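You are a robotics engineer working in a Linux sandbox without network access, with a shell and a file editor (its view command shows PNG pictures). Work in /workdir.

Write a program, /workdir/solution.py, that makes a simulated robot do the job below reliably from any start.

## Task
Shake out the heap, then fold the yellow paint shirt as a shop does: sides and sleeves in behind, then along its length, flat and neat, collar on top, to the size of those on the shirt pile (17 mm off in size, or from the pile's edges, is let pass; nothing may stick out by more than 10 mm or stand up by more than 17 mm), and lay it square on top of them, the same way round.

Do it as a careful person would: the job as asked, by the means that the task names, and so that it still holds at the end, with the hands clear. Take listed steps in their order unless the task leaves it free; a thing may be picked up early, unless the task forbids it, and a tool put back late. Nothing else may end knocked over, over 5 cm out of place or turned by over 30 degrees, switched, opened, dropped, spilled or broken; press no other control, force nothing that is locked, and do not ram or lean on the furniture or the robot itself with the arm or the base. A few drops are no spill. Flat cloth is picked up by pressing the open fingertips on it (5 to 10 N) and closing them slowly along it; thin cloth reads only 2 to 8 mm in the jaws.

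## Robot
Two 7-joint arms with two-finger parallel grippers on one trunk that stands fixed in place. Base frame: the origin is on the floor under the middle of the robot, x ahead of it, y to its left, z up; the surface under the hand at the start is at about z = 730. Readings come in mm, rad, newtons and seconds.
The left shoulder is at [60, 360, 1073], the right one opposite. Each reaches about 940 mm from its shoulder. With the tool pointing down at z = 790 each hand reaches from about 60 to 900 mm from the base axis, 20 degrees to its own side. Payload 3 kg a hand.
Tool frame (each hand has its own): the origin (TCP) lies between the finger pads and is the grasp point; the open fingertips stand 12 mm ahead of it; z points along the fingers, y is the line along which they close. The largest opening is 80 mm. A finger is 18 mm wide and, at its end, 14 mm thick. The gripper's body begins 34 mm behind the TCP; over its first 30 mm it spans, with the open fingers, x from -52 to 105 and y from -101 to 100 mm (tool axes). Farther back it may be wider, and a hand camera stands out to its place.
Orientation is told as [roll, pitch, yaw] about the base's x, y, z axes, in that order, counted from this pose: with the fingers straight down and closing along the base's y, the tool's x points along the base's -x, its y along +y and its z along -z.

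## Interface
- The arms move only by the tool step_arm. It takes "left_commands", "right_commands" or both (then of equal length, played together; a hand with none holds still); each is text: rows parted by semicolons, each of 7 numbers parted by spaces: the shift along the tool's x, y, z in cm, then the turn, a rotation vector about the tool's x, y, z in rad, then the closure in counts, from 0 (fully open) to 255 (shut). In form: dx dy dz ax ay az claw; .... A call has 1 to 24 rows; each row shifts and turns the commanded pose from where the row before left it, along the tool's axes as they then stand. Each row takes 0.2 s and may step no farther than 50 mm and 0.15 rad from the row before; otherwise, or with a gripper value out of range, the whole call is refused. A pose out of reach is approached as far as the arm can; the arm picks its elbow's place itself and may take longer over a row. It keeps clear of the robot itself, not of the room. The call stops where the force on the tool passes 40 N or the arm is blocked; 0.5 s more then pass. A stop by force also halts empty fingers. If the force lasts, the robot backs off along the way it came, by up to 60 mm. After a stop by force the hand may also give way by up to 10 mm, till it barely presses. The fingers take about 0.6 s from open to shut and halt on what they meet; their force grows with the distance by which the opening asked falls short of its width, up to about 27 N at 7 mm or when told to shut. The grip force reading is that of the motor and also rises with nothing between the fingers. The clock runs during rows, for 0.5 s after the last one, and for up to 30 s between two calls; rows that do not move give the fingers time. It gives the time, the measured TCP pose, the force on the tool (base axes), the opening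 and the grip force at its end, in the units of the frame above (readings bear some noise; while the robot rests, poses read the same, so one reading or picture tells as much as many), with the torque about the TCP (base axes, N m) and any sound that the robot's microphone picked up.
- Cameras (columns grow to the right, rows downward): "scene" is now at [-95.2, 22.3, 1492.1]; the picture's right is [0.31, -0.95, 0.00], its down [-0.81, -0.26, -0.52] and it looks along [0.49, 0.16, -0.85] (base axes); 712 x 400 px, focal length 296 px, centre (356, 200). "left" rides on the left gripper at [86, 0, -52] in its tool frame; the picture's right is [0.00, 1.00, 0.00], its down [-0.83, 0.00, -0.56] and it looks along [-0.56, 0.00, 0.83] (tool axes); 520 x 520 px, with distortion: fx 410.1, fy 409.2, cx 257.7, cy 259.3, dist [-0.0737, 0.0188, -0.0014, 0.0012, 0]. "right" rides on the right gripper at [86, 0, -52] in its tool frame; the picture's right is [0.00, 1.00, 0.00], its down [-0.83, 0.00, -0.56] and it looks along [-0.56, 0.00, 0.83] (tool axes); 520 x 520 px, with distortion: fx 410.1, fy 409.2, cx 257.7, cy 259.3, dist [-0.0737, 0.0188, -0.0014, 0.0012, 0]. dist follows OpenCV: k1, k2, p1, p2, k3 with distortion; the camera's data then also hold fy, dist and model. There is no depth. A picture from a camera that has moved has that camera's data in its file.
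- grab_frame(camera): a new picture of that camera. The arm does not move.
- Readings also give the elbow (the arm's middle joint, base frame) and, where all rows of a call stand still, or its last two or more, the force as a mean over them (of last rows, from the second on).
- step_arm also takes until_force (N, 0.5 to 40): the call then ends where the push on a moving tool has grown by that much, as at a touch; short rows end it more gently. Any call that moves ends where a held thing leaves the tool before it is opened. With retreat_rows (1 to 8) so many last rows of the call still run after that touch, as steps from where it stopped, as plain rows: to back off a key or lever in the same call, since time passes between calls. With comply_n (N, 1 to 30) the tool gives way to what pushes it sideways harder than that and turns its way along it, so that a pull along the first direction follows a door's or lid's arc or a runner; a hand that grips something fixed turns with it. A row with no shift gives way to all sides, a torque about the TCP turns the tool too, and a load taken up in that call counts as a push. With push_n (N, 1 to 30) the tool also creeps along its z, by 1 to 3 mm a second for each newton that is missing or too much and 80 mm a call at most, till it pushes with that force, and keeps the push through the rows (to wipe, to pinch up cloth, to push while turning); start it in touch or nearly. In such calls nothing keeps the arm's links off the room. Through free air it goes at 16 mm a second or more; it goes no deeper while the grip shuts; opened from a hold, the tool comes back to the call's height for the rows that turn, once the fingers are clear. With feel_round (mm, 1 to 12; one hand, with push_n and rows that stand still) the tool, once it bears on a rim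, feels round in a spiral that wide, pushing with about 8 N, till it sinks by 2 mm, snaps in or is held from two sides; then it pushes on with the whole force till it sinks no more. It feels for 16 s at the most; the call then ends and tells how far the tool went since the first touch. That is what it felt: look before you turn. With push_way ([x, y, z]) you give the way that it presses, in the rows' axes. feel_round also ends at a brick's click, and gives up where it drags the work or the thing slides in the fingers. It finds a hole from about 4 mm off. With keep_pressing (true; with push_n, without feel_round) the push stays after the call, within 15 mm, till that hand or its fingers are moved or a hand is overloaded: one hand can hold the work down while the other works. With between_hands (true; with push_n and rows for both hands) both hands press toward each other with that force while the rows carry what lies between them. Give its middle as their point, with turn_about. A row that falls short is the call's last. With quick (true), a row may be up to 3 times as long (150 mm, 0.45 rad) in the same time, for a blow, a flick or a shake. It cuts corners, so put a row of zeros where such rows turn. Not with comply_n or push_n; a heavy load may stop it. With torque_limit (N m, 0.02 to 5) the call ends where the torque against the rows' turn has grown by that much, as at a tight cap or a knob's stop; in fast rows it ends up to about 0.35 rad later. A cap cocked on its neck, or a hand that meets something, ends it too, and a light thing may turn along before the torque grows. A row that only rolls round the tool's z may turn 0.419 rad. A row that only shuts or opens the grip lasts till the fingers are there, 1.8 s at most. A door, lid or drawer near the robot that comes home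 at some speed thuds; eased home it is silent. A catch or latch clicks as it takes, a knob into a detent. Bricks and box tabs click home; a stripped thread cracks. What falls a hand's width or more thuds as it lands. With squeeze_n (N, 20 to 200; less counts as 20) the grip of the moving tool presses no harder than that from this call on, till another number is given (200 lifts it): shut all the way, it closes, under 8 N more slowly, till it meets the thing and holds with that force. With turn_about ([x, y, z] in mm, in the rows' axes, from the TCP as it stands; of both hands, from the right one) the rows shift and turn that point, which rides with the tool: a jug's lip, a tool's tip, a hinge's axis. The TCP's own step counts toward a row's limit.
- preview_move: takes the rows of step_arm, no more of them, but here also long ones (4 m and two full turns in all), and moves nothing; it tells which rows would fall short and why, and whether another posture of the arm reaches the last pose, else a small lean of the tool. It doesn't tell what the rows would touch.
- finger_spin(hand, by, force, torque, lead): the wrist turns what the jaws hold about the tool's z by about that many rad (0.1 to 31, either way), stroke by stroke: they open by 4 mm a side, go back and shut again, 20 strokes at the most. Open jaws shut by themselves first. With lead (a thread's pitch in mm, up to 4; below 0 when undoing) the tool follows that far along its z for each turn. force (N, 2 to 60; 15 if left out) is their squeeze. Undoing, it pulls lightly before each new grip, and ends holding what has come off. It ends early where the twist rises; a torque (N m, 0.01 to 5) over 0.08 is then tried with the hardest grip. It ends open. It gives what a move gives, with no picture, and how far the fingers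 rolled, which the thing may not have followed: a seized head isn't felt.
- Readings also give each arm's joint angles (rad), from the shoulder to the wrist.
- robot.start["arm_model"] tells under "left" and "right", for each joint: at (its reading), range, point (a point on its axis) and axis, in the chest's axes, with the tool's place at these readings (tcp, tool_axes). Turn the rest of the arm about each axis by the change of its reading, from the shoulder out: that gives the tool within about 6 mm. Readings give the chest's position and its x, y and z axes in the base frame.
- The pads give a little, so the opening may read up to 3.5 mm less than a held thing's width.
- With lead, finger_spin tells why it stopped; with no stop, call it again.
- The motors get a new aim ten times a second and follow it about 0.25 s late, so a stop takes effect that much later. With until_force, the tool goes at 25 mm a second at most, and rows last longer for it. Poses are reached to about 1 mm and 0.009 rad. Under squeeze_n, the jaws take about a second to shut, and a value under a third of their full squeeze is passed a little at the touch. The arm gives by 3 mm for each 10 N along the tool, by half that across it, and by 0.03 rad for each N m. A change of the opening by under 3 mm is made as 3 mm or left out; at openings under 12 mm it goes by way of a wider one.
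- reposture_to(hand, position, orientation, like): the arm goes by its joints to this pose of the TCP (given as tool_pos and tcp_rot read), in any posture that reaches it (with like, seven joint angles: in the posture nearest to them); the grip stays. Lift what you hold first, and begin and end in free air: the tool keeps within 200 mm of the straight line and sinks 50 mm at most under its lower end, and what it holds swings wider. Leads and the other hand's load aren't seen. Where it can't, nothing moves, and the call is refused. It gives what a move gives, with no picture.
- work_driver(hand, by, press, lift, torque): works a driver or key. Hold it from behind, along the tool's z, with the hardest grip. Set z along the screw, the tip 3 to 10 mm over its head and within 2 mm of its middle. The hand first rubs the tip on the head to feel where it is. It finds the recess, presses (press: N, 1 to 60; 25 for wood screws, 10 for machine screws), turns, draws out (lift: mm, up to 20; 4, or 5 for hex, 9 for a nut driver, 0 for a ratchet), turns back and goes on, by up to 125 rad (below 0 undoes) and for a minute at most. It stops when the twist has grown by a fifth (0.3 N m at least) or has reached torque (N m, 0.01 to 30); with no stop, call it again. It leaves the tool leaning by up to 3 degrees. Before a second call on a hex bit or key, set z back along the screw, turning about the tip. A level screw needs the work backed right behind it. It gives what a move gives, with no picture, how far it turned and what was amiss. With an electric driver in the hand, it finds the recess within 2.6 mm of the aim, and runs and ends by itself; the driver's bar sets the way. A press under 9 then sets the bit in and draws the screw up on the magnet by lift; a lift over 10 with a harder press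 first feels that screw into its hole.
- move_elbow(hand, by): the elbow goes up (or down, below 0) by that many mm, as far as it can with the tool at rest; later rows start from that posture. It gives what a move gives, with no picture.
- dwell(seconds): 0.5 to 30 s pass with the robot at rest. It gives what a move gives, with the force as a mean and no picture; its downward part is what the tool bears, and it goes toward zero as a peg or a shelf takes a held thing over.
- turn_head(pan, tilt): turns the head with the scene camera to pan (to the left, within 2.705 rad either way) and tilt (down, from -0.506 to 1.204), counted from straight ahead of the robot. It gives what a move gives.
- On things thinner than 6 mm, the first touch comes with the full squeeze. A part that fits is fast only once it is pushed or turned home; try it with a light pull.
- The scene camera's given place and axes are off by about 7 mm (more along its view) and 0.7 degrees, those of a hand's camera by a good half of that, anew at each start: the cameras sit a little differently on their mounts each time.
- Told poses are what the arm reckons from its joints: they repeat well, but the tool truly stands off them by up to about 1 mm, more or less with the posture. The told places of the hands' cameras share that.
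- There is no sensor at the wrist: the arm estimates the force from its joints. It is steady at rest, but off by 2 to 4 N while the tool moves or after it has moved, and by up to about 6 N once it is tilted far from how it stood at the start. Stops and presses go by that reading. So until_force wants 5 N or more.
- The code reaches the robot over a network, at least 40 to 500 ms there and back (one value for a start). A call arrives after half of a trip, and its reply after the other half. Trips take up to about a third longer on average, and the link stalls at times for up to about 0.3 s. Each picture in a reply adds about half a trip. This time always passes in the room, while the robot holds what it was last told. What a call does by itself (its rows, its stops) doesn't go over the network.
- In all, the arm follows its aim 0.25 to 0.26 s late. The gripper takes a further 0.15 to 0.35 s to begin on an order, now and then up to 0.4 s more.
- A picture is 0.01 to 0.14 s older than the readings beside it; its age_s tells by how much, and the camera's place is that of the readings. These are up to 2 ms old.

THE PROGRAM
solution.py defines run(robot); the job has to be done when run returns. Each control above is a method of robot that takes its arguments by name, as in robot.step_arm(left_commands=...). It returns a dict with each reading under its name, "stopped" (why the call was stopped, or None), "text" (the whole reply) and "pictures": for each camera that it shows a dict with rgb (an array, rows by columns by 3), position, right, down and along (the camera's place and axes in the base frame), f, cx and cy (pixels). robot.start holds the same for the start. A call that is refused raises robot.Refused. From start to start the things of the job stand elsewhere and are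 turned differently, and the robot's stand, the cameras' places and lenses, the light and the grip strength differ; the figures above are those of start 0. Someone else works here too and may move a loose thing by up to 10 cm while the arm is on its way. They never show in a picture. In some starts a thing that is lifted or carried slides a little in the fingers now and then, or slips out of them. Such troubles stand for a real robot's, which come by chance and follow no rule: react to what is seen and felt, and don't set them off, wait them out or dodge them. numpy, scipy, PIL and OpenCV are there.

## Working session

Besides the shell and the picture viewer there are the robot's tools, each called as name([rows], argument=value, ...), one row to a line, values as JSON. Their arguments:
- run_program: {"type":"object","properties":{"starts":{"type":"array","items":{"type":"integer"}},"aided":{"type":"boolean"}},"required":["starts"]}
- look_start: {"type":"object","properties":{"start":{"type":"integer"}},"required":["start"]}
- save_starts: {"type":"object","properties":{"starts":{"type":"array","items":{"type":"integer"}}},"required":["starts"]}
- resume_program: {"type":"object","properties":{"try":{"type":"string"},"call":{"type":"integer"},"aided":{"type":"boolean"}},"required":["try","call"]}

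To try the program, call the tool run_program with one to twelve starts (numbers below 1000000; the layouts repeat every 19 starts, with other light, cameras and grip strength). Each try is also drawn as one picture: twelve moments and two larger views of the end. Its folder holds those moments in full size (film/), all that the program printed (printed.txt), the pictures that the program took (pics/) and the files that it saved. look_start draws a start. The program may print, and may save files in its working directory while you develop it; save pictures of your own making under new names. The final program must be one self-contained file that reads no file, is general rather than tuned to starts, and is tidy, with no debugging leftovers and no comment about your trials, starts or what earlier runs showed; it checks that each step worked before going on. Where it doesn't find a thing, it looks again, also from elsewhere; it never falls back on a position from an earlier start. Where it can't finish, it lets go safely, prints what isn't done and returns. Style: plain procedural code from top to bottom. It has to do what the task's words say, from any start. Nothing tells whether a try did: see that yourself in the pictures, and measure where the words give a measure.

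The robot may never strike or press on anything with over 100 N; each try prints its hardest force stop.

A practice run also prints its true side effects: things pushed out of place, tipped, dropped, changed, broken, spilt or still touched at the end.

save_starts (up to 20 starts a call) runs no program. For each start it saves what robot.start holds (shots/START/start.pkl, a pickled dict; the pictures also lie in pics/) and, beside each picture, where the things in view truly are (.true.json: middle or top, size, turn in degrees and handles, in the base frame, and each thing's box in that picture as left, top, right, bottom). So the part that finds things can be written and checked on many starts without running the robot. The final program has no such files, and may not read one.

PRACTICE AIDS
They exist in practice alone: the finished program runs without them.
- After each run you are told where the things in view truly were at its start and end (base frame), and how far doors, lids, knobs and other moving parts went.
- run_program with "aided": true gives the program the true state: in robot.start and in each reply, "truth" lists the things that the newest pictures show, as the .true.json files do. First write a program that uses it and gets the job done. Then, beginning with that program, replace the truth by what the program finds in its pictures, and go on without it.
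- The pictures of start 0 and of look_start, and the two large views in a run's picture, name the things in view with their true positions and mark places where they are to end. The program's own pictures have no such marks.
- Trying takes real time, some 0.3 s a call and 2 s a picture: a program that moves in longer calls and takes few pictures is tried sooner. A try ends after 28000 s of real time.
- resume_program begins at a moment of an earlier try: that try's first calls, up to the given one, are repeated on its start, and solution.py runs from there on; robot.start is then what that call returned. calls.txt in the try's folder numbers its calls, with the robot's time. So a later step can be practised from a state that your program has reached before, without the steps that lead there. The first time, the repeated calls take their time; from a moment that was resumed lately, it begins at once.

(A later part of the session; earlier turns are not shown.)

```bash
cd /workdir && cat src/e_job.py
```

```text
# ---------------------------------------------------------------- handling cloth

def check_hold(hands):
    if any(now.reading[hand + '_width'] < 1.0 for hand in hands):
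        raise Setback('the fingers hold no cloth')


def check_unmoved(cloth, hand, point):
    """Compares the cloth round this point, seen from the hand above it, with the last look."""
    corner = np.round(point) - 50
    colours, seen = from_above(picture_from(hand), corner, (100, 100), cloth.level)
    before = cv2.getRectSubPix(cloth.patch * 255, (100, 100), tuple(corner - cloth.corner + 49.5)) > 127
    if seen.sum() > 2000 and np.mean((is_yellow(colours) != before)[seen]) > 0.3:
        raise Setback('the shirt has been moved')


def over(spots, height, opening, step=45):
    """The waypoint that puts the fingertips so high over {hand: (point, rotation)}."""
    return {'step': step, **{hand: (*tips_at(point, height, rotation), opening) for hand, (point, rotation) in spots.items()}}


def pinch(cloth, spots, opening, thickness=PLY, via=()):
    """Presses the open fingertips on the cloth at {hand: (point, rotation)} and closes them."""
    def pressing(heights):
        return {'step': 5, **{hand: (*tips_at(point, heights[hand], rotation), opening) for hand, (point, rotation) in spots.items()}}

    move(*via, over(spots, 110, opening))
    for hand, (point, _) in spots.items():
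        check_unmoved(cloth, hand, point)
    heights = dict.fromkeys(spots, thickness - PRESS)
    attempt(move, over(spots, thickness + 25, opening), over(spots, thickness + 8, opening, 18), pressing(heights))
    for _ in range(4):
        give = {hand: pose(hand)[0][2] - now.aim[hand][0][2] for hand in spots}
        wrong = [hand for hand in spots if give[hand] > PRESS + 1.5 or (give[hand] < PRESS - 1.5 and heights[hand] > -2)]
        if not wrong:
            break
        heights.update({hand: heights[hand] + give[hand] - PRESS for hand in wrong})
        move(pressing(heights))
    if not attempt(set_opening, spots, 0):      # a fingertip has caught on the table; the hands have given way since
        move(shifted(spots, [0, 0, 0.5]))
        set_opening(spots, 0)
    check_hold(spots)


def let_go(way, opening):
    """Lets the held edge fall flat and draws the hands off along this way and upward."""
    check_hold(HANDS)
    set_opening(HANDS, opening)
    move(shifted(HANDS, [*(25 * way), 15], step=15), shifted(HANDS, [*(25 * way), 80]))


def turn_over(ends):
    """Carries what the hands hold over an arc to {hand: pose}."""
    starts = {hand: now.aim[hand] for hand in ends}
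    longest = max(distance(starts[hand][0], ends[hand][0]) for hand in ends)
    paths = {hand: [] for hand in ends}
    for angle in np.linspace(0, np.pi, max(8, int(longest / 24)) + 1)[1:]:
        part = (1 - np.cos(angle)) / 2
        for hand, (goal, rotation) in ends.items():
            start = starts[hand][0]
            rise = (ARCH * distance(start[:2], goal[:2]) - (goal - start)[2]) / 2 * np.sin(angle)
            swing = Rotation.from_matrix(rotation @ starts[hand][1].T).as_rotvec()
            paths[hand].append((start + (goal - start) * part + [0, 0, rise], turn(swing * part) @ starts[hand][1], 0))
    play(paths)


def slide(strokes, via=()):
    """Sets the shut fingertips on the cloth and draws it over the table through a list of {hand: (point, rotation)}."""
    move(*via, over(strokes[0], 100, 0), over(strokes[0], 16, 0))
    attempt(move, *[over(spots, TOUCH, 0, 10) for spots in strokes])
    move(shifted(HANDS, [0, 0, 100]))


def apart(spots):
    """The waypoint from which hands that work one behind the other come in, each from its own side."""
    return {hand: (at_height((np.clip(point[0], 460, 720), now.lane + 125 * SIDE[hand]), 200), facing((1, 0)))
            for hand, (point, _) in spots.items()}


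# ---------------------------------------------------------------- shaking out

def share_out(points):
    """Gives each hand one of two points: the one on its side, or the far one to the arm that is nearer."""
    a, b = points
    far_side = np.clip((a[1] + b[1]) / 400, -0.5, 0.5)
    return dict(zip(HANDS, (a, b) if (a - b) @ [far_side, 1] > 0 else (b, a)))


def tip_spots(cloth):
    """Where to pinch the two tips of the cloth that lie farthest apart."""
    outline = cloth.outline[::2]
    gaps = distance(outline[:, None], outline)
    tips = share_out(outline[list(np.unravel_index(gaps.argmax(), gaps.shape))])
    cells = np.argwhere(cloth.patch)[::5, ::-1] + cloth.corner
    spots = {}
    for hand, side in SIDE.items():
        outward = unit(tips[hand] - cells[distance(cells, tips[hand]) < 45].mean(0))
        camera = unit(outward + side * unit(tips['left'] - tips['right']))
        point = tips[hand] - 34 * outward
        spots[hand] = point, facing(camera, reach_lean(hand, point, left_of(camera)))
    return spots


def hem_spots(cloth, hem):
    """Where to pinch the hem near its two ends."""
    ends = share_out(hem.ends)
    spots = {}
    for hand, side in SIDE.items():
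        camera = side * unit(ends['left'] - ends['right'])
        point = ends[hand] - 18 * camera
        near = cloth.outline[(np.abs((cloth.outline - point) @ camera) < 5) & (distance(cloth.outline, point) < 50)]
        if len(near):
            point = point + hem.inward * np.min((near - point) @ hem.inward)
        point = point + hem.inward * (LAY_BITE - LAY_OPENING / 2)
        spots[hand] = point, facing(camera, reach_lean(hand, point, left_of(camera)))
    return spots


def shake_and_lay():
    """Lifts what both hands hold, draws it taut, shakes it and lays it out away from the robot."""
    span = distance(now.aim['left'][0], now.aim['right'][0])
    move(shifted(HANDS, [15, 0, 80]), abreast(400, 470, max(span - 10, 150)))
    check_hold(HANDS)
    move({'step': 10, **abreast(400, 470, 470)}, until_force=6)
    check_hold(HANDS)
    span = distance(pose('left')[0], pose('right')[0]) - SLACK
    move(abreast(400, 470, span))
    play({hand: [(now.aim[hand][0] + stroke, now.aim[hand][1], 0) for stroke in SHAKE] for hand in HANDS}, quick=True)
    end = max(690, now.front + 425)
    spare = REACH - distance((end, abs(now.lane) - span / 2), SHOULDER['right'])
    lean = np.clip(spare / WRIST, 0, LAY_LEAN)
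    move(abreast(end - 435, 440, span), {'step': 35, **abreast(end - 35, 85, span, -0.8 * lean)},
         {'step': 20, **abreast(end, 60, span, -lean)})
    check_hold(HANDS)
    set_opening(HANDS, 40)
    off = min(25, 8 + 50 * lean)
    move({'step': 15, **abreast(end + off, 75, span, 0.005 * off - lean)}, abreast(end + off, 150, span))


def turn_round(cloth, hem, angle):
    """Turns the spread shirt on the table by about this angle, and leaves its hem within easy reach."""
    middle, to_hem = cloth.middle, turned(hem.middle - cloth.middle, angle)
    steps = int(abs(angle) / 1.2) + 1
    swing = angle / steps * (1.15 if steps > 1 else 1.05)
    for step in range(steps):
        goal, strokes = np.array([now.front + 320, now.lane - 50]), []
        if step == steps - 1:
            goal = np.array([np.clip(goal[0], now.front + 90 - to_hem[0], 725 - to_hem[0]), now.lane - 20])
        for part in np.linspace(0, 1, 7):
            across = turned((0, 1), (part - 0.5) * swing)
            strokes.append({hand: (middle + part * (goal - middle) + 105 * side * across, facing(side * across, -0.1 * side * across))
                            for hand, side in SIDE.items()})
        slide(strokes)
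        middle = goal


def read_shirt():
    """Looks at the shirt; gives the look, its likeliest hem and its place, or None for those that don't show."""
    cloth = look()
    edges = straight_edges(cloth)
    if not edges or edges[0].score < -1.0:
        return cloth, None, None
    shirt = fit_body(cloth, edges[0])
    flat = shirt.miss < FLAT[0] and shirt.worst < FLAT[1] and shirt.axis[0] < -0.97 and cloth.blots < BLOTS
    return cloth, edges[0], shirt if flat else None


def spread_out():
    """Shakes and lays the shirt until it lies flat on its front, collar toward the robot."""
    for _ in range(ROUNDS):
        cloth, hem, shirt = read_shirt()
        if shirt:
            return shirt
        if not hem:
            pinch(cloth, tip_spots(cloth), 50, thickness=3 * PLY)
            shake_and_lay()
            continue
        # Laid out by its hem, the shirt turns over if the hem lay nearest, and stays as it is otherwise.
        angle = angle_between(hem.inward, (1 if cloth.blots > BLOTS else -1, 0))
        spots = hem_spots(cloth, hem)
        if abs(angle) > 0.9 or not within_reach(spots):
            turn_round(cloth, hem, angle)
        else:
            pinch(cloth, spots, LAY_OPENING, thickness=PLY if hem.stitch > 0.05 else 2 * PLY)
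            shake_and_lay()
    raise Setback('the shirt does not lie flat')


def in_file(shirt, far_hand, points, leans=(0, 0)):
    """Spots for both hands on one side of the shirt, near the hem and near the sleeve, with the fingertips leaned outward.

    The near hand ducks under the other arm as far as it reaches across.
    """
    outward, near_hand = SIDE[far_hand] * across_of(shirt), OTHER[far_hand]
    far_lean = reach_lean(far_hand, points[0] - leans[0] * WRIST * outward, outward)
    duck = DUCK * np.clip((distance(points[1], SHOULDER[near_hand]) - 520) / 100, 0, 1)
    return {far_hand: (points[0], facing(-shirt.axis, far_lean + leans[0] * outward)),
            near_hand: (points[1], facing(-shirt.axis, -duck * shirt.axis + leans[1] * outward))}


def draw_out_sleeves(shirt):
    """Slides the shirt to the right and back, so that the table rolls out the sleeve that trails."""
    for hand, sleeve, middle_line in (('right', 135, now.lane - SHUFFLE), ('left', 185, now.lane + 5)):
        goal = SimpleNamespace(hem=np.array([max(HEM_X, now.front + 410), middle_line]), axis=np.array([-1.0, 0]))
        marks = np.array([70, 305]), SIDE[hand] * np.array([125, sleeve])
        strokes = [in_file(place, hand, to_table(place, *marks), (0.15, 0.15)) for place in (shirt, goal)]
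        slide(strokes, via=[apart(strokes[0])])
        move(apart(strokes[1]))
        if hand == 'right':
            shirt = fit_body(look(), SimpleNamespace(middle=goal.hem, inward=goal.axis))
    cloth, _, shirt = read_shirt()
    if not shirt:
        raise Setback('the shirt does not lie flat')
    return cloth, shirt


# ---------------------------------------------------------------- folding

def reach_across(cloth, shirt, along, side):
    """How far the cloth reaches to this side of the shirt's middle line, so far from the hem."""
    points = to_shirt(shirt, cloth.outline)
    near = side * points[np.abs(points[:, 0] - along) < 9, 1]
    if not np.any(near > 0):
        raise Setback('the shirt has shifted')
    return np.median(near[near > near.max() - 15])


def sleeve_tip(cloth, shirt, side):
    """How far from the hem the sleeve on this side reaches out farthest."""
    alongs = np.arange(290, 345, 5)
    return alongs[np.argmax([reach_across(cloth, shirt, along, side) for along in alongs])]


def fold_side(cloth, shirt, hand, creases):
    """Folds this hand's side and sleeve over the back, to lie so far from the middle line at the hem and at the sleeve."""
    side = SIDE[hand]
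    alongs = np.array([CORNER_STATION, sleeve_tip(cloth, shirt, side)])
    held = np.array([reach_across(cloth, shirt, along, side) for along in alongs]) - SIDE_BITE
    flaps = held - creases
    # Closing, the fingers draw the whole shirt outward by half of their opening.
    starts = to_table(shirt, alongs, side * (held + SIDE_OPENING / 2))
    ends = to_table(shirt, alongs, side * (creases - flaps + SIDE_OPENING / 2 + SIDE_LOSS))
    spots = in_file(shirt, hand, starts)
    pinch(cloth, spots, SIDE_OPENING, via=[apart(spots)])
    turn_over({name: tips_at(point, height, rotation)
               for (name, (point, rotation)), height in zip(in_file(shirt, hand, ends, SIDE_LEAN).items(), SIDE_HEIGHTS)})
    let_go(-side * across_of(shirt), 34)
    move(apart(spots))


def fold_sides(cloth, shirt, width):
    """Folds both sides in, the hem end a little narrower; gives the last look and the strip's rectangle."""
    widths = np.array([width - TAPER, width])
    fold_side(cloth, shirt, 'left', widths / 2)
    cloth = look(2 * PLY)
    folded = np.array([reach_across(cloth, shirt, along, 1) for along in (CORNER_STATION, 320)])
    left_over = folded[0] + reach_across(cloth, shirt, CORNER_STATION, -1) - HEM_CORNER[1]
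    if abs(left_over - widths[0] / 2) > SIDE_MISS or abs(np.diff(folded - widths / 2)) > 2 * SIDE_MISS:
        raise Setback('the first side did not fold in straight')
    fold_side(cloth, shirt, 'right', widths - folded)
    cloth = look(2 * PLY)
    strip = box_round(cloth.outline, shirt.axis)
    if abs(strip.width - width) > SIDE_MISS:
        raise Setback('the sides did not fold in to the width of the pile')
    return cloth, strip


def fold_length(cloth, strip, length):
    """Folds the hem up over the back; gives the packet's rectangle."""
    collar, across = strip.middle + strip.axis * strip.length / 2, across_of(strip)
    spots, ends = {}, {}
    for hand, side in SIDE.items():
        line = collar + side * HEM_SPAN / 2 * across
        near = cloth.outline[np.abs((cloth.outline - line) @ across) < 8]
        held = np.max((line - near) @ strip.axis) - HEM_BITE
        start = line - (held + HEM_OPENING / 2) * strip.axis
        inward = np.clip((distance(start, SHOULDER[hand]) - 700) / 250, 0.12, 0.34)
        spots[hand] = start, facing(side * across, -side * inward * across)
        end = line - (2 * length - held + HEM_OPENING / 2 + HEM_LOSS) * strip.axis
        ends[hand] = tips_at(end, HEM_HEIGHT, facing(side * across, -HEM_LEAN * strip.axis))
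    pinch(cloth, spots, HEM_OPENING, thickness=2 * PLY)
    turn_over(ends)
    let_go(strip.axis, 40)
    packet = box_round(look(3 * PLY).outline, strip.axis)
    if abs(packet.length - length) > LENGTH_MISS or abs(packet.width - strip.width) > SIDE_MISS:
        raise Setback('the shirt did not fold to the length of the pile')
    return packet


def fold_shirt():
    """Shakes out and folds the shirt; gives the packet's rectangle."""
    cloth, shirt = draw_out_sleeves(spread_out())
    cloth, strip = fold_sides(cloth, shirt, now.pile.width - NARROW)
    return fold_length(cloth, strip, now.pile.length - SHORT)


# ---------------------------------------------------------------- moving the pile

def along_arc(pile, run, bend):
    """The pile after it has slid so far to its left (to its right below 0), turning by so much for each mm."""
    swing = abs(run) * bend
    chord = run * np.sinc(swing / 2 / np.pi) * turned(left_of(pile.axis), swing / 2)
    return SimpleNamespace(**{**vars(pile), 'middle': pile.middle + chord, 'axis': turned(pile.axis, swing)})


def push_point(pile, run, bend, gap=0.0):
    """Where the fingertips bear on the pile's side to drive it along such an arc."""
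    ahead = np.sign(run) * left_of(pile.axis)
    return pile.middle - ahead * (pile.width / 2 + PUSHER + gap) - bend * GYRATION ** 2 * left_of(ahead)


def push_tilt(run):
    """On the way back the pushing hand leans clear of the shirt on top."""
    return PUSH_TILT if run < 0 else 0.0


def overreach(hand, pile, run, bend):
    """The forward lean that this hand needs to push the pile."""
    wrist = push_point(pile, run, bend) + np.sin(push_tilt(run)) * WRIST * left_of(pile.axis)
    return max(distance(wrist, SHOULDER[hand]) - REACH + 45 * push_tilt(run), 0) / (0.8 * WRIST)


def plan_route(pile, side, misses):
    """Two arcs (run, bend) toward this side that keep the right hand within reach and the misses of the end small."""
    def arcs(x):
        return [(side * x[0], x[1] / 1e4), (side * x[2], x[3] / 1e4)]

    def cost(x):
        place, strain = pile, []
        for run, bend in arcs(x):
            strain += [overreach('right', along_arc(place, part * run, bend), run, bend) - 0.15 for part in (0, 0.5, 1)]
            place = along_arc(place, run, bend)
        return [*misses(place), *np.maximum(strain, 0) / 0.025, *(x / [500, 100, 500, 100])]

    fits = [least_squares(cost, [run, bend, run, -bend], bounds=([1, -70] * 2, [400, 70] * 2))
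            for run in (100, 200) for bend in (-45, -15, 15, 45)]
    return arcs(min(fits, key=lambda fit: fit.cost).x)


def push_pile(hand, arcs):
    """Pushes the pile along the arcs with the open fingertips, low against the bottom shirt."""
    def behind(place, run, bend, gap=0.0, rise=0.0, step=8):
        lean, across = min(overreach(hand, place, run, bend), 0.25), left_of(place.axis)
        rotation = facing(-across, lean * place.axis - push_tilt(run) * across)
        return {'step': step, hand: (*tips_at(push_point(place, run, bend, gap), 4 + 35 * lean + rise, rotation), opening)}

    opening = 80 if overreach(hand, now.pile, *arcs[0]) < 0.08 else 56
    move(behind(now.pile, *arcs[0], 20, 130, 45), behind(now.pile, *arcs[0], 20, 25, 45))
    now.home = now.home or now.pile
    for run, bend in arcs:
        places = [along_arc(now.pile, part * run, bend) for part in np.linspace(0, 1, int(abs(run) / 15) + 2)]
        move(behind(now.pile, run, bend, 14, step=15))
        for _ in range(3):
            through = attempt(move, *[behind(place, run, bend) for place in places])
            places = places[np.argmin([distance(push_point(place, run, bend), pose(hand)[0][:2]) for place in places]):]
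            now.pile = places[-1 if through else 0]
            if through:
                break
        move(behind(now.pile, run, bend, 14, step=15))
    move(behind(now.pile, *arcs[-1], 22, 130, 45))


def berth_misses(pile, packet):
    """How badly a place suits the pile: both hands must reach all over it, and it must leave the packet free."""
    across = left_of(pile.axis)
    extent = sum(np.abs(box.axis) * box.length + np.abs(left_of(box.axis)) * box.width for box in (pile, packet)) / 2
    gaps = (pile.middle - packet.middle) * [1, -1] - extent
    overs = [distance(pile.middle + 128 * pile.axis + 65 * across, SHOULDER['left']) - 870,
             465 - distance(pile.middle - 82 * pile.axis - 65 * across, SHOULDER['right']),
             distance(pile.middle + 195 * across, SHOULDER['right']) - 795,
             np.min([55, 22] - gaps)]
    return [*np.maximum(overs, 0) / 8, pile.axis[1] / 0.2]


def home_misses(pile):
    return [*(pile.middle - now.home.middle) / 5, angle_between(pile.axis, now.home.axis) / 0.06]


def park(hand):
    unwind(hand, at_height(PARKING[hand], 400), facing((0, SIDE[hand])))


def fetch_pile(packet):
    """Slides the pile to where both hands reach it, and measures it there."""
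    park('left')
    for pushes in range(4):
        now.pile = measure_pile(now.pile.middle)
        if np.max(np.abs(berth_misses(now.pile, packet))) < 2.5:
            return
        if pushes < 3:
            push_pile('right', plan_route(now.pile, 1, lambda place: berth_misses(place, packet)))
    raise Setback('the pile did not follow the push')


def track_pile():
    """Measures the pile anew, by the yellow shirt where that covers it."""
    park('left')
    pictures = pile_pictures(now.pile.middle)
    cloth = map_on_pile(pictures)
    if cloth:
        box = box_round(cloth.outline, now.pile.axis)
        now.pile = SimpleNamespace(**{**vars(now.pile), 'middle': box.middle, 'axis': box.axis})
    else:
        now.pile = read_pile(pictures, now.pile.middle) or measure_pile()


def return_pile():
    """Slides the pile back to where it stood; the left hand begins where the right one doesn't reach."""
    if not now.home:
        return
    for _ in range(4):
        track_pile()
        if distance(now.pile.middle, now.home.middle) < 35 and now.pile.axis @ now.home.axis > np.cos(0.4):
            return
        park('right')
        if overreach('right', now.pile, -1, 0) > 0 and now.pile.middle[1] > -180:
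            push_pile('left', [(-HANDOVER, 0)])
        else:
            push_pile('right', plan_route(now.pile, -1, home_misses))
    raise Setback('the pile is not back in its place')


# ---------------------------------------------------------------- stacking

def side_by_side(point, axis, lean):
    """Spots for both hands on the packet's fold, whose middle is at this point."""
    across = left_of(axis)
    return {hand: (point + side * END_SPAN / 2 * across, facing(side * across, lean * axis - side * END_INWARD[hand] * across))
            for hand, side in SIDE.items()}


def pick_up(cloth, packet, base):
    """Takes the packet, which lies so high over the table, by its fold and lifts it until it hangs."""
    ahead, hang = packet.axis * np.sign(packet.axis[0]), packet.length - END_BITE
    fold = packet.middle - packet.axis * (packet.length / 2 - END_BITE + END_OPENING / 2)
    pinch(cloth, side_by_side(fold, ahead, 0), END_OPENING, thickness=base + 4 * PLY)
    move(*[over(side_by_side(fold + packet.axis * hang * (1 - np.cos(angle)), ahead, 0.2 * angle), base + 10 + hang * np.sin(angle), 0)
           for angle in np.linspace(0, 1.3, 11)[1:]],
         over(side_by_side(fold + packet.axis * hang * 0.8, ahead, 0.3), hang + now.pile.height + 45, 0, 25))
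    check_hold(HANDS)


def lay_on(length, shift):
    """Lays the hanging packet on the pile, collar end first and front on top, shifted (along, across) by so much."""
    axis, across = now.pile.axis, left_of(now.pile.axis)
    hang, top = length - END_BITE, now.pile.height + PILE_LOFT
    end = now.pile.middle + axis * (END_REST - now.pile.length / 2 + shift[0]) + across * shift[1]
    start = end + axis * (hang + OVER)
    lean = np.clip((distance(start + END_SPAN / 2 * across, SHOULDER['left']) - 820) / 130, END_LEAN, 0.9)
    move(over(side_by_side(start, axis, lean), top + hang + 35, 0, 30))
    check_hold(HANDS)
    move(over(side_by_side(start, axis, lean), top + hang + 8, 0, 15),
         over(side_by_side(end + 25 * axis, axis, END_LEAN), top + END_CLEAR + 18, 0, 20),
         over(side_by_side(end, axis, END_LEAN), top + END_CLEAR, 0, 12))
    check_hold(HANDS)
    set_opening(HANDS, END_SLIT)
    move(shifted(HANDS, [*(-END_SWEEP * axis), 0], step=12),
         over(side_by_side(end - (END_SWEEP + 10) * axis, axis, -0.1), top + 110, END_SLIT))


def transfer(packet):
    """Turns the packet over from the table onto the pile, unless it lies there already."""
    cloth = look(3 * PLY)
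    found = box_round(cloth.outline, packet.axis)
    if distance(found.middle, now.pile.middle) < 100:
        return
    if max(abs(found.length - packet.length), abs(found.width - packet.width)) > 20 or found.axis @ packet.axis < 0.8:
        raise Setback('the folded shirt has come undone')
    pick_up(cloth, found, 0)
    lay_on(found.length + STRETCH, DRIFT)


def map_on_pile(pictures):
    """The footprint of the yellow shirt if it lies on the pile, else None."""
    cloth = map_cloth(pictures, now.pile.middle, TABLE + now.pile.height + PILE_LOFT + 10, (440, 440))
    return cloth if cloth and distance(cloth.middle, now.pile.middle) < 110 else None


def inspect():
    """Looks at the shirt on the pile; gives the look and how far its edges stand out: (collar, left), (fold, right)."""
    park('left')
    cloth = map_on_pile(pile_pictures(now.pile.middle))
    if not cloth:
        raise Setback('the shirt does not lie on the pile')
    points = (cloth.outline - now.pile.middle) @ np.column_stack([now.pile.axis, left_of(now.pile.axis)])
    return cloth, np.array([points.max(0), -points.min(0)]) - np.array([now.pile.length, now.pile.width]) / 2 - PILE_RIM


def lies_square(overhangs):
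    return -EDGE_MISS < overhangs.min() and overhangs.max() < STICK_OUT


def square_up():
    """Lays the shirt anew while it lies askew on the pile, and takes it off again if it is not of the pile's size."""
    shift = np.array(DRIFT)
    for _ in range(2):
        cloth, overhangs = inspect()
        misfit, offset = np.abs(overhangs.sum(0)).max(), (overhangs[0] - overhangs[1]) / 2
        if misfit < MISFIT and (lies_square(overhangs) or np.abs(offset).max() < 4):
            return
        packet = box_round(cloth.outline, now.pile.axis)
        hands_up()
        pick_up(cloth, packet, now.pile.height + PILE_LOFT)
        if misfit >= MISFIT:
            raise Setback('the folded shirt is not of the size of the pile')
        shift = shift - np.clip(offset, -12, 12) / 2
        lay_on(packet.length, shift)


def pat_flat():
    """Presses the shirt down at a few places, above all where the sleeves lie."""
    axis, across, top = now.pile.axis, left_of(now.pile.axis), now.pile.height + PILE_LOFT
    rotation = facing(-across, 0.2 * across)
    park('left')
    for along, aside in PATS:
        spot = {'right': (now.pile.middle + along * axis + aside * across, rotation)}
        move({'right': (at_height(now.aim['right'][0], max(now.aim['right'][0][2] - TABLE, top + 62)),)}, over(spot, top + 50, 44))
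        move(over(spot, top + 2, 44, 5), until_force=12)
    move(shifted(['right'], [0, 0, 120]))


# ---------------------------------------------------------------- the job

def withdraw():
    """Sets down what the hands hold, lets go of it and raises them."""
    middle = np.mean([now.aim[hand][0] for hand in HANDS], axis=0)
    if any(now.opening[hand] == 0 and now.reading[hand + '_width'] >= 1.0 for hand in HANDS) and middle[2] > TABLE + 160:
        clear = np.array([max(470, now.front + 140), now.lane, middle[2]])
        attempt(move, shifted(HANDS, clear - middle), shifted(HANDS, at_height(clear, 110) - middle, step=25))
    attempt(set_opening, HANDS, 40)
    for hand in HANDS:
        if now.aim[hand][0][2] < TABLE + 200:
            attempt(move, shifted([hand], -60 * now.aim[hand][1][:, 2] + [0, 0, 30], step=20))
    attempt(hands_up)


def insist(tries, step, *arguments):
    """Runs a step; after a setback the hands withdraw, and it is begun anew."""
    for left in reversed(range(tries)):
        try:
            return step(*arguments)
        except Setback:
            withdraw()
            if not left:
                raise


def get_bearings():
    calibrate()
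    cloth = look()
    now.pile = measure_pile()
    survey(cloth, now.pile)


def fold_and_stack():
    insist(2, return_pile)      # in case that an earlier round has left it out of place
    packet = insist(3, fold_shirt)
    insist(2, fetch_pile, packet)
    insist(3, transfer, packet)
    attempt(insist, 1, square_up)
    inspect()


def do_job():
    insist(2, get_bearings)
    insist(2, fold_and_stack)
    pat_flat()
    if not lies_square(inspect()[1]):
        raise Setback('the shirt does not lie square on the pile')


def run(robot):
    now.robot, now.reading, now.mount, now.lane, now.front, now.home = robot, robot.start, {}, -40.0, 300.0, None
    now.aim = {hand: pose(hand) for hand in HANDS}
    now.opening = dict.fromkeys(HANDS, 80)
    for tries, step in ((1, do_job), (2, return_pile)):
        try:
            insist(tries, step)
        except Setback as setback:
            print('Not done:', setback)
```

```bash
cd /workdir && cat src/c_see.py src/d_look.py
```

```text
# ---------------------------------------------------------------- pictures

def on_plane(picture, pixels, z):
    """Where the rays through these pixels meet the level plane at z."""
    lens = np.array([[picture['f'], 0, picture['cx']], [0, picture.get('fy', picture['f']), picture['cy']], [0, 0, 1]])
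    flat = cv2.undistortPoints(np.asarray(pixels, float).reshape(-1, 1, 2), lens,
                               np.array(picture.get('dist', np.zeros(5)), float))[:, 0]
    rays = flat[:, :1] * picture['right'] + flat[:, 1:] * picture['down'] + picture['along']
    return (picture['position'] + rays * ((z - picture['position'][2]) / rays[:, 2:]))[:, :2]


def project(picture, points):
    """Pixels of points; those that the lens can't show get a pixel outside the picture."""
    local = (points - picture['position']) @ np.column_stack([picture['right'], picture['down'], picture['along']])
    depth = np.maximum(local[..., 2], 1e-3)
    x, y = local[..., 0] / depth, local[..., 1] / depth
    k1, k2, p1, p2, k3 = picture.get('dist', np.zeros(5))
    r2 = x * x + y * y
    radial = 1 + r2 * (k1 + r2 * (k2 + r2 * k3))
    column = (x * radial + 2 * p1 * x * y + p2 * (r2 + 2 * x * x)) * picture['f'] + picture['cx']
    row = (y * radial + p1 * (r2 + 2 * y * y) + 2 * p2 * x * y) * picture.get('fy', picture['f']) + picture['cy']
    return np.where((r2 < 3)[..., None], np.stack([column, row], -1), -9).astype(np.float32)


def balanced(picture):
    """The picture's colours as fractions of the bare table's."""
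    rgb = cv2.GaussianBlur(picture['rgb'].astype(np.float32), (0, 0), 0.7)
    sample = rgb[::4, ::4].reshape(-1, 3)
    pale = sample[np.ptp(sample, axis=1) < 0.35 * sample.max(1)]
    if len(pale) < 200:
        pale = sample
    return rgb / np.median(pale[pale[:, 2] >= np.median(pale[:, 2])], axis=0)


def clear_of_fingers(picture):
    """Mask of the pixels that the camera's own fingers don't cover."""
    clear = np.ones(picture['rgb'].shape[:2], np.uint8)
    if 'opening' in picture:
        half = picture['opening'] / 2
        for side in (1, -1):
            finger = np.array([(x, side * (half + y), z) for x, y, z in (
                (13, -4, 16), (13, 19, 16), (-13, -4, 16), (-13, 19, 16),
                (15, -4, -20), (15, 32, -20), (-15, -4, -20), (-15, 32, -20))])
            pixels = project(picture, picture['tool'][0] + finger @ picture['tool'][1].T)
            cv2.fillConvexPoly(clear, cv2.convexHull(pixels.astype(np.int32)), 0)
    return clear


def from_above(picture, corner, size, z):
    """The plane at z as a map of 1 mm cells (column x, row y, from corner), and which cells were seen."""
    x, y = np.meshgrid(np.linspace(-2, size[0] + 1, size[0] // 4 + 2), np.linspace(-2, size[1] + 1, size[1] // 4 + 2))
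    pixels = project(picture, np.dstack([x + corner[0], y + corner[1], np.full_like(x, z)]))
    column, row = np.meshgrid((np.arange(size[0]) + 2) / (x[0, 1] + 2), (np.arange(size[1]) + 2) / (y[1, 0] + 2))
    pixels = cv2.remap(pixels, column.astype(np.float32), row.astype(np.float32), cv2.INTER_LINEAR)
    seen = cv2.remap(clear_of_fingers(picture), pixels, None, cv2.INTER_NEAREST)
    seen = cv2.erode(seen, np.ones((9, 9), np.uint8)) > 0
    return cv2.remap(balanced(picture), pixels, None, cv2.INTER_LINEAR), seen


def is_yellow(colours):
    red, green, blue = np.moveaxis(colours, -1, 0)
    return (blue < 0.56 * red) & (green > 0.6 * red) & (green < 1.05 * red) & (red > 0.15)


def disc(diameter):
    return cv2.getStructuringElement(cv2.MORPH_ELLIPSE, (diameter, diameter))


def largest_patch(mask, clean=5):
    """The mask's largest patch, filled, and its outline; (zeros, None) if there is none."""
    mask = cv2.morphologyEx(mask.astype(np.uint8), cv2.MORPH_CLOSE, disc(clean))
    mask = cv2.morphologyEx(mask, cv2.MORPH_OPEN, disc(clean))
    outlines = cv2.findContours(mask, cv2.RETR_EXTERNAL, cv2.CHAIN_APPROX_NONE)[0]
    patch = np.zeros_like(mask)
    if not outlines:
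        return patch, None
    outline = max(outlines, key=cv2.contourArea)
    cv2.drawContours(patch, [outline], 0, 1, -1)
    return patch, outline[:, 0].astype(float)


def evenly(line, spacing=2.0):
    """A closed line, sampled at even steps."""
    line = np.vstack([line, line[:1]])
    run = np.concatenate([[0], np.cumsum(distance(line[1:], line[:-1]))])
    steps = np.arange(0, run[-1], spacing)
    return np.column_stack([np.interp(steps, run, line[:, 0]), np.interp(steps, run, line[:, 1])])


def map_cloth(pictures, middle, z, size=(760, 840)):
    """The yellow cloth's footprint: what all of the pictures agree on. None if there is no such cloth."""
    corner = np.round(np.subtract(middle, np.divide(size, 2)))
    maps = [from_above(picture, corner, size, z) for picture in pictures]
    seen = np.any([shown for _, shown in maps], axis=0)
    yellow = seen & np.all([is_yellow(colours) | ~shown for colours, shown in maps], axis=0)
    patch, outline = largest_patch(yellow)
    if patch.sum() < 5000:
        return None
    blots = cv2.morphologyEx(cv2.erode(patch, disc(13)) & ~yellow, cv2.MORPH_OPEN, disc(5))
    cut_off = np.sum((cv2.dilate(patch, disc(7)) > 0) & ~seen)
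    outline = evenly(cv2.approxPolyDP(outline.astype(np.float32), 1.0, True)[:, 0] + corner)
    return SimpleNamespace(corner=corner, level=z, maps=maps, seen=seen, patch=patch, outline=outline, whole=cut_off < 60,
                           area=int(patch.sum()), blots=int(blots.sum()),
                           middle=np.argwhere(patch).mean(0)[::-1] + corner)


# ---------------------------------------------------------------- reading the shirt

def outline_corners(outline):
    """Indices of the outline's outward corners."""
    before, after = outline - np.roll(outline, 16, 0), np.roll(outline, -16, 0) - outline
    bend = np.arctan2(before[:, 0] * after[:, 1] - before[:, 1] * after[:, 0], (before * after).sum(1))
    bend *= np.sign(bend.sum())
    nearby = np.max([np.roll(bend, k) for k in range(-15, 16)], axis=0)
    return np.flatnonzero((bend > 0.7) & (bend == nearby))


def stitch_depth(cloth, edge, inward):
    """How clearly a dark line runs along inside this stretch of the outline, as a hem's stitching does."""
    points = (edge[:, None] + np.arange(3, 27)[:, None] * inward - cloth.corner).astype(np.float32)
    best = 0.0
    for colours, shown in cloth.maps:
        valid = cv2.remap(shown.astype(np.uint8), points, None, cv2.INTER_NEAREST).all(1)
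        shade = np.log(cv2.remap(colours[..., 0], points, None, cv2.INTER_LINEAR)[valid] + 0.01)
        dips = np.minimum(shade[:, :-8], shade[:, 8:]) - shade[:, 4:-4]
        pieces = [dips[k:k + 15].mean(0).max() for k in range(0, len(dips) - 14, 15)]
        if len(pieces) >= 3:
            best = max(best, np.median(pieces))
    return best


def straight_edges(cloth):
    """Stretches of the outline that could be the hem, the likeliest first."""
    outline, edges = cloth.outline, []
    corners = outline_corners(outline)
    for first in corners:
        for last in corners:
            edge = np.roll(outline, -first, 0)[:(last - first) % len(outline) + 1]
            length = distance(edge[0], edge[-1])
            if not 1.4 * HEM_CORNER[1] < length < 2.2 * HEM_CORNER[1] or 2 * len(edge) > 1.25 * length:
                continue
            along, middle = unit(edge[-1] - edge[0]), (edge[0] + edge[-1]) / 2
            inward = left_of(along) * np.sign(left_of(along) @ (cloth.middle - middle))
            bulge = np.abs((edge - middle) @ inward).max()
            sides = unit(outline[first - 30] - edge[0]), unit(outline[(last + 30) % len(outline)] - edge[-1])
            skew = sum(np.arccos(np.clip(side @ inward, -1, 1)) for side in sides)
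            stitch = stitch_depth(cloth, edge[8:-8], inward)
            score = min(stitch, 0.06) / 0.03 - bulge / 25 - skew - abs(length - 2 * HEM_CORNER[1]) / 60
            edges.append(SimpleNamespace(ends=edge[[0, -1]], middle=middle, inward=inward, stitch=stitch, score=score))
    return sorted(edges, key=lambda edge: -edge.score)


def across_of(shirt):
    """The way across a shirt; it is the robot's left where the collar points at the robot."""
    return -left_of(shirt.axis)


def to_table(shirt, along, across):
    """The point that lies so far from the shirt's hem and so far across from its middle line."""
    return shirt.hem + np.multiply.outer(along, shirt.axis) + np.multiply.outer(across, across_of(shirt))


def to_shirt(shirt, points):
    return (points - shirt.hem) @ np.column_stack([shirt.axis, across_of(shirt)])


def fit_body(cloth, edge):
    """Lays the body's pattern on the outline, starting from this edge as the hem."""
    stretches = ((0, 0), HEM_CORNER), (HEM_CORNER, np.subtract(ARMPIT, (35, 0))), (SHOULDER_SEAM, COLLAR_TIP)
    half = np.vstack([np.linspace(a, b, int(distance(a, b) / 10)) for a, b in stretches])
    pattern = np.vstack([half, half * [1, -1]])
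    tree = cKDTree(cloth.outline)

    def placed(x):
        return SimpleNamespace(hem=x[:2], axis=np.array([np.cos(x[2] / 300), np.sin(x[2] / 300)]))

    def misses(x):
        return tree.query(to_table(placed(x), *pattern.T))[0]

    first = [*edge.middle, 300 * np.arctan2(edge.inward[1], edge.inward[0])]
    fit = least_squares(misses, first, loss='soft_l1', f_scale=4, diff_step=None, x_scale=10, max_nfev=40)
    shirt = placed(fit.x)
    shirt.miss, shirt.worst = np.mean(fit.fun), np.percentile(fit.fun, 95)
    return shirt


# ---------------------------------------------------------------- looking

def remounted(picture, offset):
    """The picture with its camera shifted and turned on its mount (turns in 1/500 rad)."""
    axes = np.column_stack([picture['right'], picture['down'], picture['along']])
    right, down, along = (axes @ turn(offset[3:] / 500)).T
    return {**picture, 'position': picture['position'] + axes @ offset[:3], 'right': right, 'down': down, 'along': along}


def picture_from(camera, reply=None):
    picture = (reply or call('grab_frame', camera=camera))['pictures'][camera]
    if camera in HANDS:
        picture = {**picture, 'tool': pose(camera), 'opening': now.reading[camera + '_width']}
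    return remounted(picture, now.mount.get(camera, np.zeros(6)))


def paint_spots(picture):
    """Pixels of the small dark spots on the bare table."""
    rgb = picture['rgb']
    ground = cv2.medianBlur(rgb, 31).astype(np.float32) + 4
    dark = (1 - (cv2.GaussianBlur(rgb.astype(np.float32), (0, 0), 1.0) + 4) / ground).max(2)
    grey = ground.mean(2)
    bare = (grey > 0.55 * np.percentile(grey, 70)) & (np.ptp(ground, axis=2) < 0.3 * grey)
    bare = cv2.erode(bare.astype(np.uint8), np.ones((25, 25), np.uint8), borderValue=0)
    count, labels, boxes, middles = cv2.connectedComponentsWithStats((dark > 0.13).astype(np.uint8))
    spots = []
    for label in range(1, count):
        x, y, wide, high, area = boxes[label]
        if 4 <= area <= 300 and max(wide, high) < 2.5 * min(wide, high) and bare[int(middles[label, 1]), int(middles[label, 0])]:
            weight = np.where(labels[y:y + high, x:x + wide] == label, dark[y:y + high, x:x + wide] - 0.1, 0)
            spots.append([x + np.average(np.arange(wide), weights=weight.sum(0)),
                          y + np.average(np.arange(high), weights=weight.sum(1))])
    return np.array(spots)


def calibrate():
    """Finds how the hand cameras sit on their mounts, from the table's spots seen in several poses."""
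    shots = [(hand, picture_from(hand, now.robot.start)) for hand in HANDS]
    for height, span, heading, lean in ((320, 420, 2.97, 0.0), (190, 400, 1.57, 0.1), (270, 330, 0.57, 0.2)):
        cameras = {hand: np.array([np.cos(heading), side * np.sin(heading)]) for hand, side in SIDE.items()}
        move({hand: (at_height((620, side * span / 2 - 50), height), facing(cameras[hand], lean * cameras[hand]))
              for hand, side in SIDE.items()})
        shots += [(hand, picture_from(hand)) for hand in HANDS]
    shots = [(HANDS.index(hand), picture, paint_spots(picture)) for hand, picture in shots]
    shots = [shot for shot in shots if len(shot[2])]

    def spots_on_table(x):
        return [on_plane(remounted(picture, x[6 * k:6 * k + 6]), spots, TABLE + x[12]) for k, picture, spots in shots]

    def misses(x):
        spots = spots_on_table(x)
        return np.concatenate([(spots[i][a] - spots[j][b]).ravel() for i, j, a, b in pairs] + [x[:12] / 4, x[12:]])

    offsets = np.zeros(13)
    for gate in (18, 8, 3):
        found, pairs = spots_on_table(offsets), []
        for i in range(len(found)):
            for j in range(i):
                gaps = distance(found[i][:, None], found[j])
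                a, b = np.arange(len(gaps)), gaps.argmin(1)
                same = (gaps[a, b] < gate) & (gaps.argmin(0)[b] == a)
                pairs.append((i, j, a[same], b[same]))
        offsets = least_squares(misses, offsets, loss='soft_l1', f_scale=gate / 6).x
    now.mount = {'left': offsets[:6], 'right': offsets[6:12]}


def hands_up(x=560.0, y=0.0):
    """Raises both hands over the work lane and shuts them."""
    goals = abreast(x, 420, 400, inward=-0.25)
    for hand in sorted(HANDS, key=lambda hand: SIDE[hand] * (now.aim[hand][0][1] - now.lane)):
        unwind(hand, goals[hand][0] + [0, y, 0], goals[hand][1])
    if any(now.opening.values()):
        set_opening(HANDS, 0)


def look(height=PLY):
    """The shirt's footprint, whose rim is about so high, seen from above with both hand cameras."""
    others = [(430, 0), (620, 0), (480, -170), (480, 60), (620, -170)]
    x, y = 560, 0
    for _ in range(7):
        hands_up(x, y)
        cloth = map_cloth([picture_from(hand) for hand in HANDS], (x, now.lane + y), TABLE + height)
        if cloth and cloth.whole:
            return cloth
        if cloth and distance(cloth.middle, (x, now.lane + y)) > 40:
            x, y = np.clip(cloth.middle - [0, now.lane], (400, -200), (620, 60))
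        elif others:
            x, y = others.pop(0)
    raise Setback('the yellow shirt is not in sight')


def survey(cloth, pile):
    """Finds the table's front edge, and a work lane that leaves room beside the pile and what stands on the left."""
    shade = np.max([np.where(shown, colours.min(2), 0) for colours, shown in cloth.maps], axis=0)
    dark = cloth.seen & (shade < 0.6) & (cv2.dilate(cloth.patch, disc(61)) == 0)
    off_table = np.flatnonzero(dark.sum(0) > 0.6 * cloth.seen.sum(0) + 10)
    off_table = off_table[off_table + cloth.corner[0] < cloth.middle[0]]
    edge = off_table.max() if len(off_table) else 0
    now.front = cloth.corner[0] + edge
    things = cv2.morphologyEx(dark[:, edge + 25:].astype(np.uint8), cv2.MORPH_OPEN, disc(11))
    ys = np.flatnonzero(things.sum(1) > 15) + cloth.corner[1]
    pile_edge = pile.middle[1] + np.abs(pile.axis[::-1]) @ (pile.length, pile.width) / 2
    now.lane = float(np.clip(min(ys[ys > 100].min(initial=400) - 270, max(pile_edge + 275, -50)), -70, 0))


def spot_pile():
    """Roughly where the pile is: a shirt-sized coloured patch, not yellow, amid bare table."""
    corner, size = np.array([200, -900]), (1000, 1500)
    for pan, tilt in ((-0.3, 0.85), (-0.7, 0.8), (0.1, 0.75), (-0.3, 1.05)):
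        call('turn_head', pan=pan, tilt=tilt)
        colours, seen = from_above(picture_from('scene'), corner, size, TABLE + 35)
        vivid = seen & (np.ptp(colours, axis=2) > 0.35 * colours.max(2)) & (colours.max(2) > 0.15) & ~is_yellow(colours)
        vivid = cv2.morphologyEx(vivid.astype(np.uint8), cv2.MORPH_OPEN, disc(15))
        count, labels, boxes, middles = cv2.connectedComponentsWithStats(vivid)
        for label in sorted(range(1, count), key=lambda label: -boxes[label, 4]):
            if 20000 < boxes[label, 4] < 90000:
                patch = (labels == label).astype(np.uint8)
                rim = cv2.dilate(patch, np.ones((101, 101))) > cv2.dilate(patch, np.ones((61, 61)))
                if np.mean(colours[rim].min(1) > 0.55) > 0.7:
                    return middles[label] + corner
    raise Setback('the shirt pile is not in sight')


def pile_pictures(middle):
    """Two pictures of this place from above, with the right hand's camera."""
    forward = np.clip((distance(middle, SHOULDER['right']) - 560) / 500, 0, 0.45)
    pictures = []
    for outward in np.interp(middle[1], (-420, -220), (0.35, 0.1)) + np.array([0, 0.45]):
        rotation = facing((0, -1), (forward, -outward))
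        camera = at_height(middle + [0, 45], 40) - 400 * rotation @ CAMERA_LOOKS
        move({'right': (camera - rotation @ CAMERA_AT, rotation, 0)})
        pictures.append(picture_from('right'))
    return pictures


def top_height(pictures, middle):
    """The height over the table at which the two pictures of this place agree best."""
    def agreement(height):
        details = []
        for picture in pictures:
            shade = np.log(from_above(picture, middle - 70, (140, 140), TABLE + height)[0] + 0.05)
            details.append(unit((shade - cv2.GaussianBlur(shade, (0, 0), 6)).ravel()))
        return details[0] @ details[1]

    rough = max(np.arange(10, 110, 5), key=agreement)
    return float(max(np.arange(rough - 4, rough + 5), key=agreement))


def box_round(outline, way):
    """The least rectangle round an outline; its axis is the side that points most nearly this way."""
    middle, sizes, degrees = cv2.minAreaRect(outline.astype(np.float32))
    side = np.array([np.cos(np.radians(degrees)), np.sin(np.radians(degrees))])
    choices = [(side, *sizes), (-side, *sizes), (left_of(side), *sizes[::-1]), (-left_of(side), *sizes[::-1])]
    axis, length, width = max(choices, key=lambda choice: choice[0] @ way if way is not None else choice[1])
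    return SimpleNamespace(middle=np.array(middle), axis=axis, length=length, width=width)


def read_pile(pictures, rough):
    """The top shirt's rectangle, with its axis toward the collar, and its height."""
    height = top_height(pictures, rough)
    corner = np.round(rough) - 220
    maps = [from_above(picture, corner, (440, 440), TABLE + height - 6) for picture in pictures]
    top = np.any([seen for _, seen in maps], axis=0)
    for colours, seen in maps:
        tint = colours / (colours.sum(2, keepdims=True) + 0.02)
        own = np.median(tint[170:270, 170:270], axis=(0, 1))
        top &= (distance(tint, own) < 0.5 * distance(own, 1 / 3)) | ~seen
    patch, outline = largest_patch(top, 7)
    if outline is None or not 20000 < patch.sum() < 80000:
        return None
    pile = box_round(outline + corner, None)
    pile.height = height
    # The collar's seams show as dark lines in the plain cloth.
    plain = cv2.erode(patch & top, disc(15)) > 0
    seams = np.mean([cv2.morphologyEx(cv2.GaussianBlur(np.log(colours.sum(2) + 0.05), (0, 0), 1), cv2.MORPH_BLACKHAT, disc(9))
                     for colours, _ in maps], axis=0)[plain]
    along = (np.argwhere(plain)[:, ::-1] + corner - pile.middle) @ pile.axis
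    ahead, behind = (np.mean(seams[way * along > 0.2 * pile.length] ** 2) for way in (1, -1))
    if behind > ahead:
        pile.axis = -pile.axis
    return pile if patch.sum() > 0.84 * pile.length * pile.width else None


def measure_pile(expected=None):
    """Measures the pile; where it isn't at the expected place, the head looks for it."""
    for _ in range(3):
        rough = spot_pile() if expected is None else expected
        pile = read_pile(pile_pictures(rough), rough)
        if pile:
            return pile
        expected = None
        hands_up()
    raise Setback('the shirt pile could not be measured')
```

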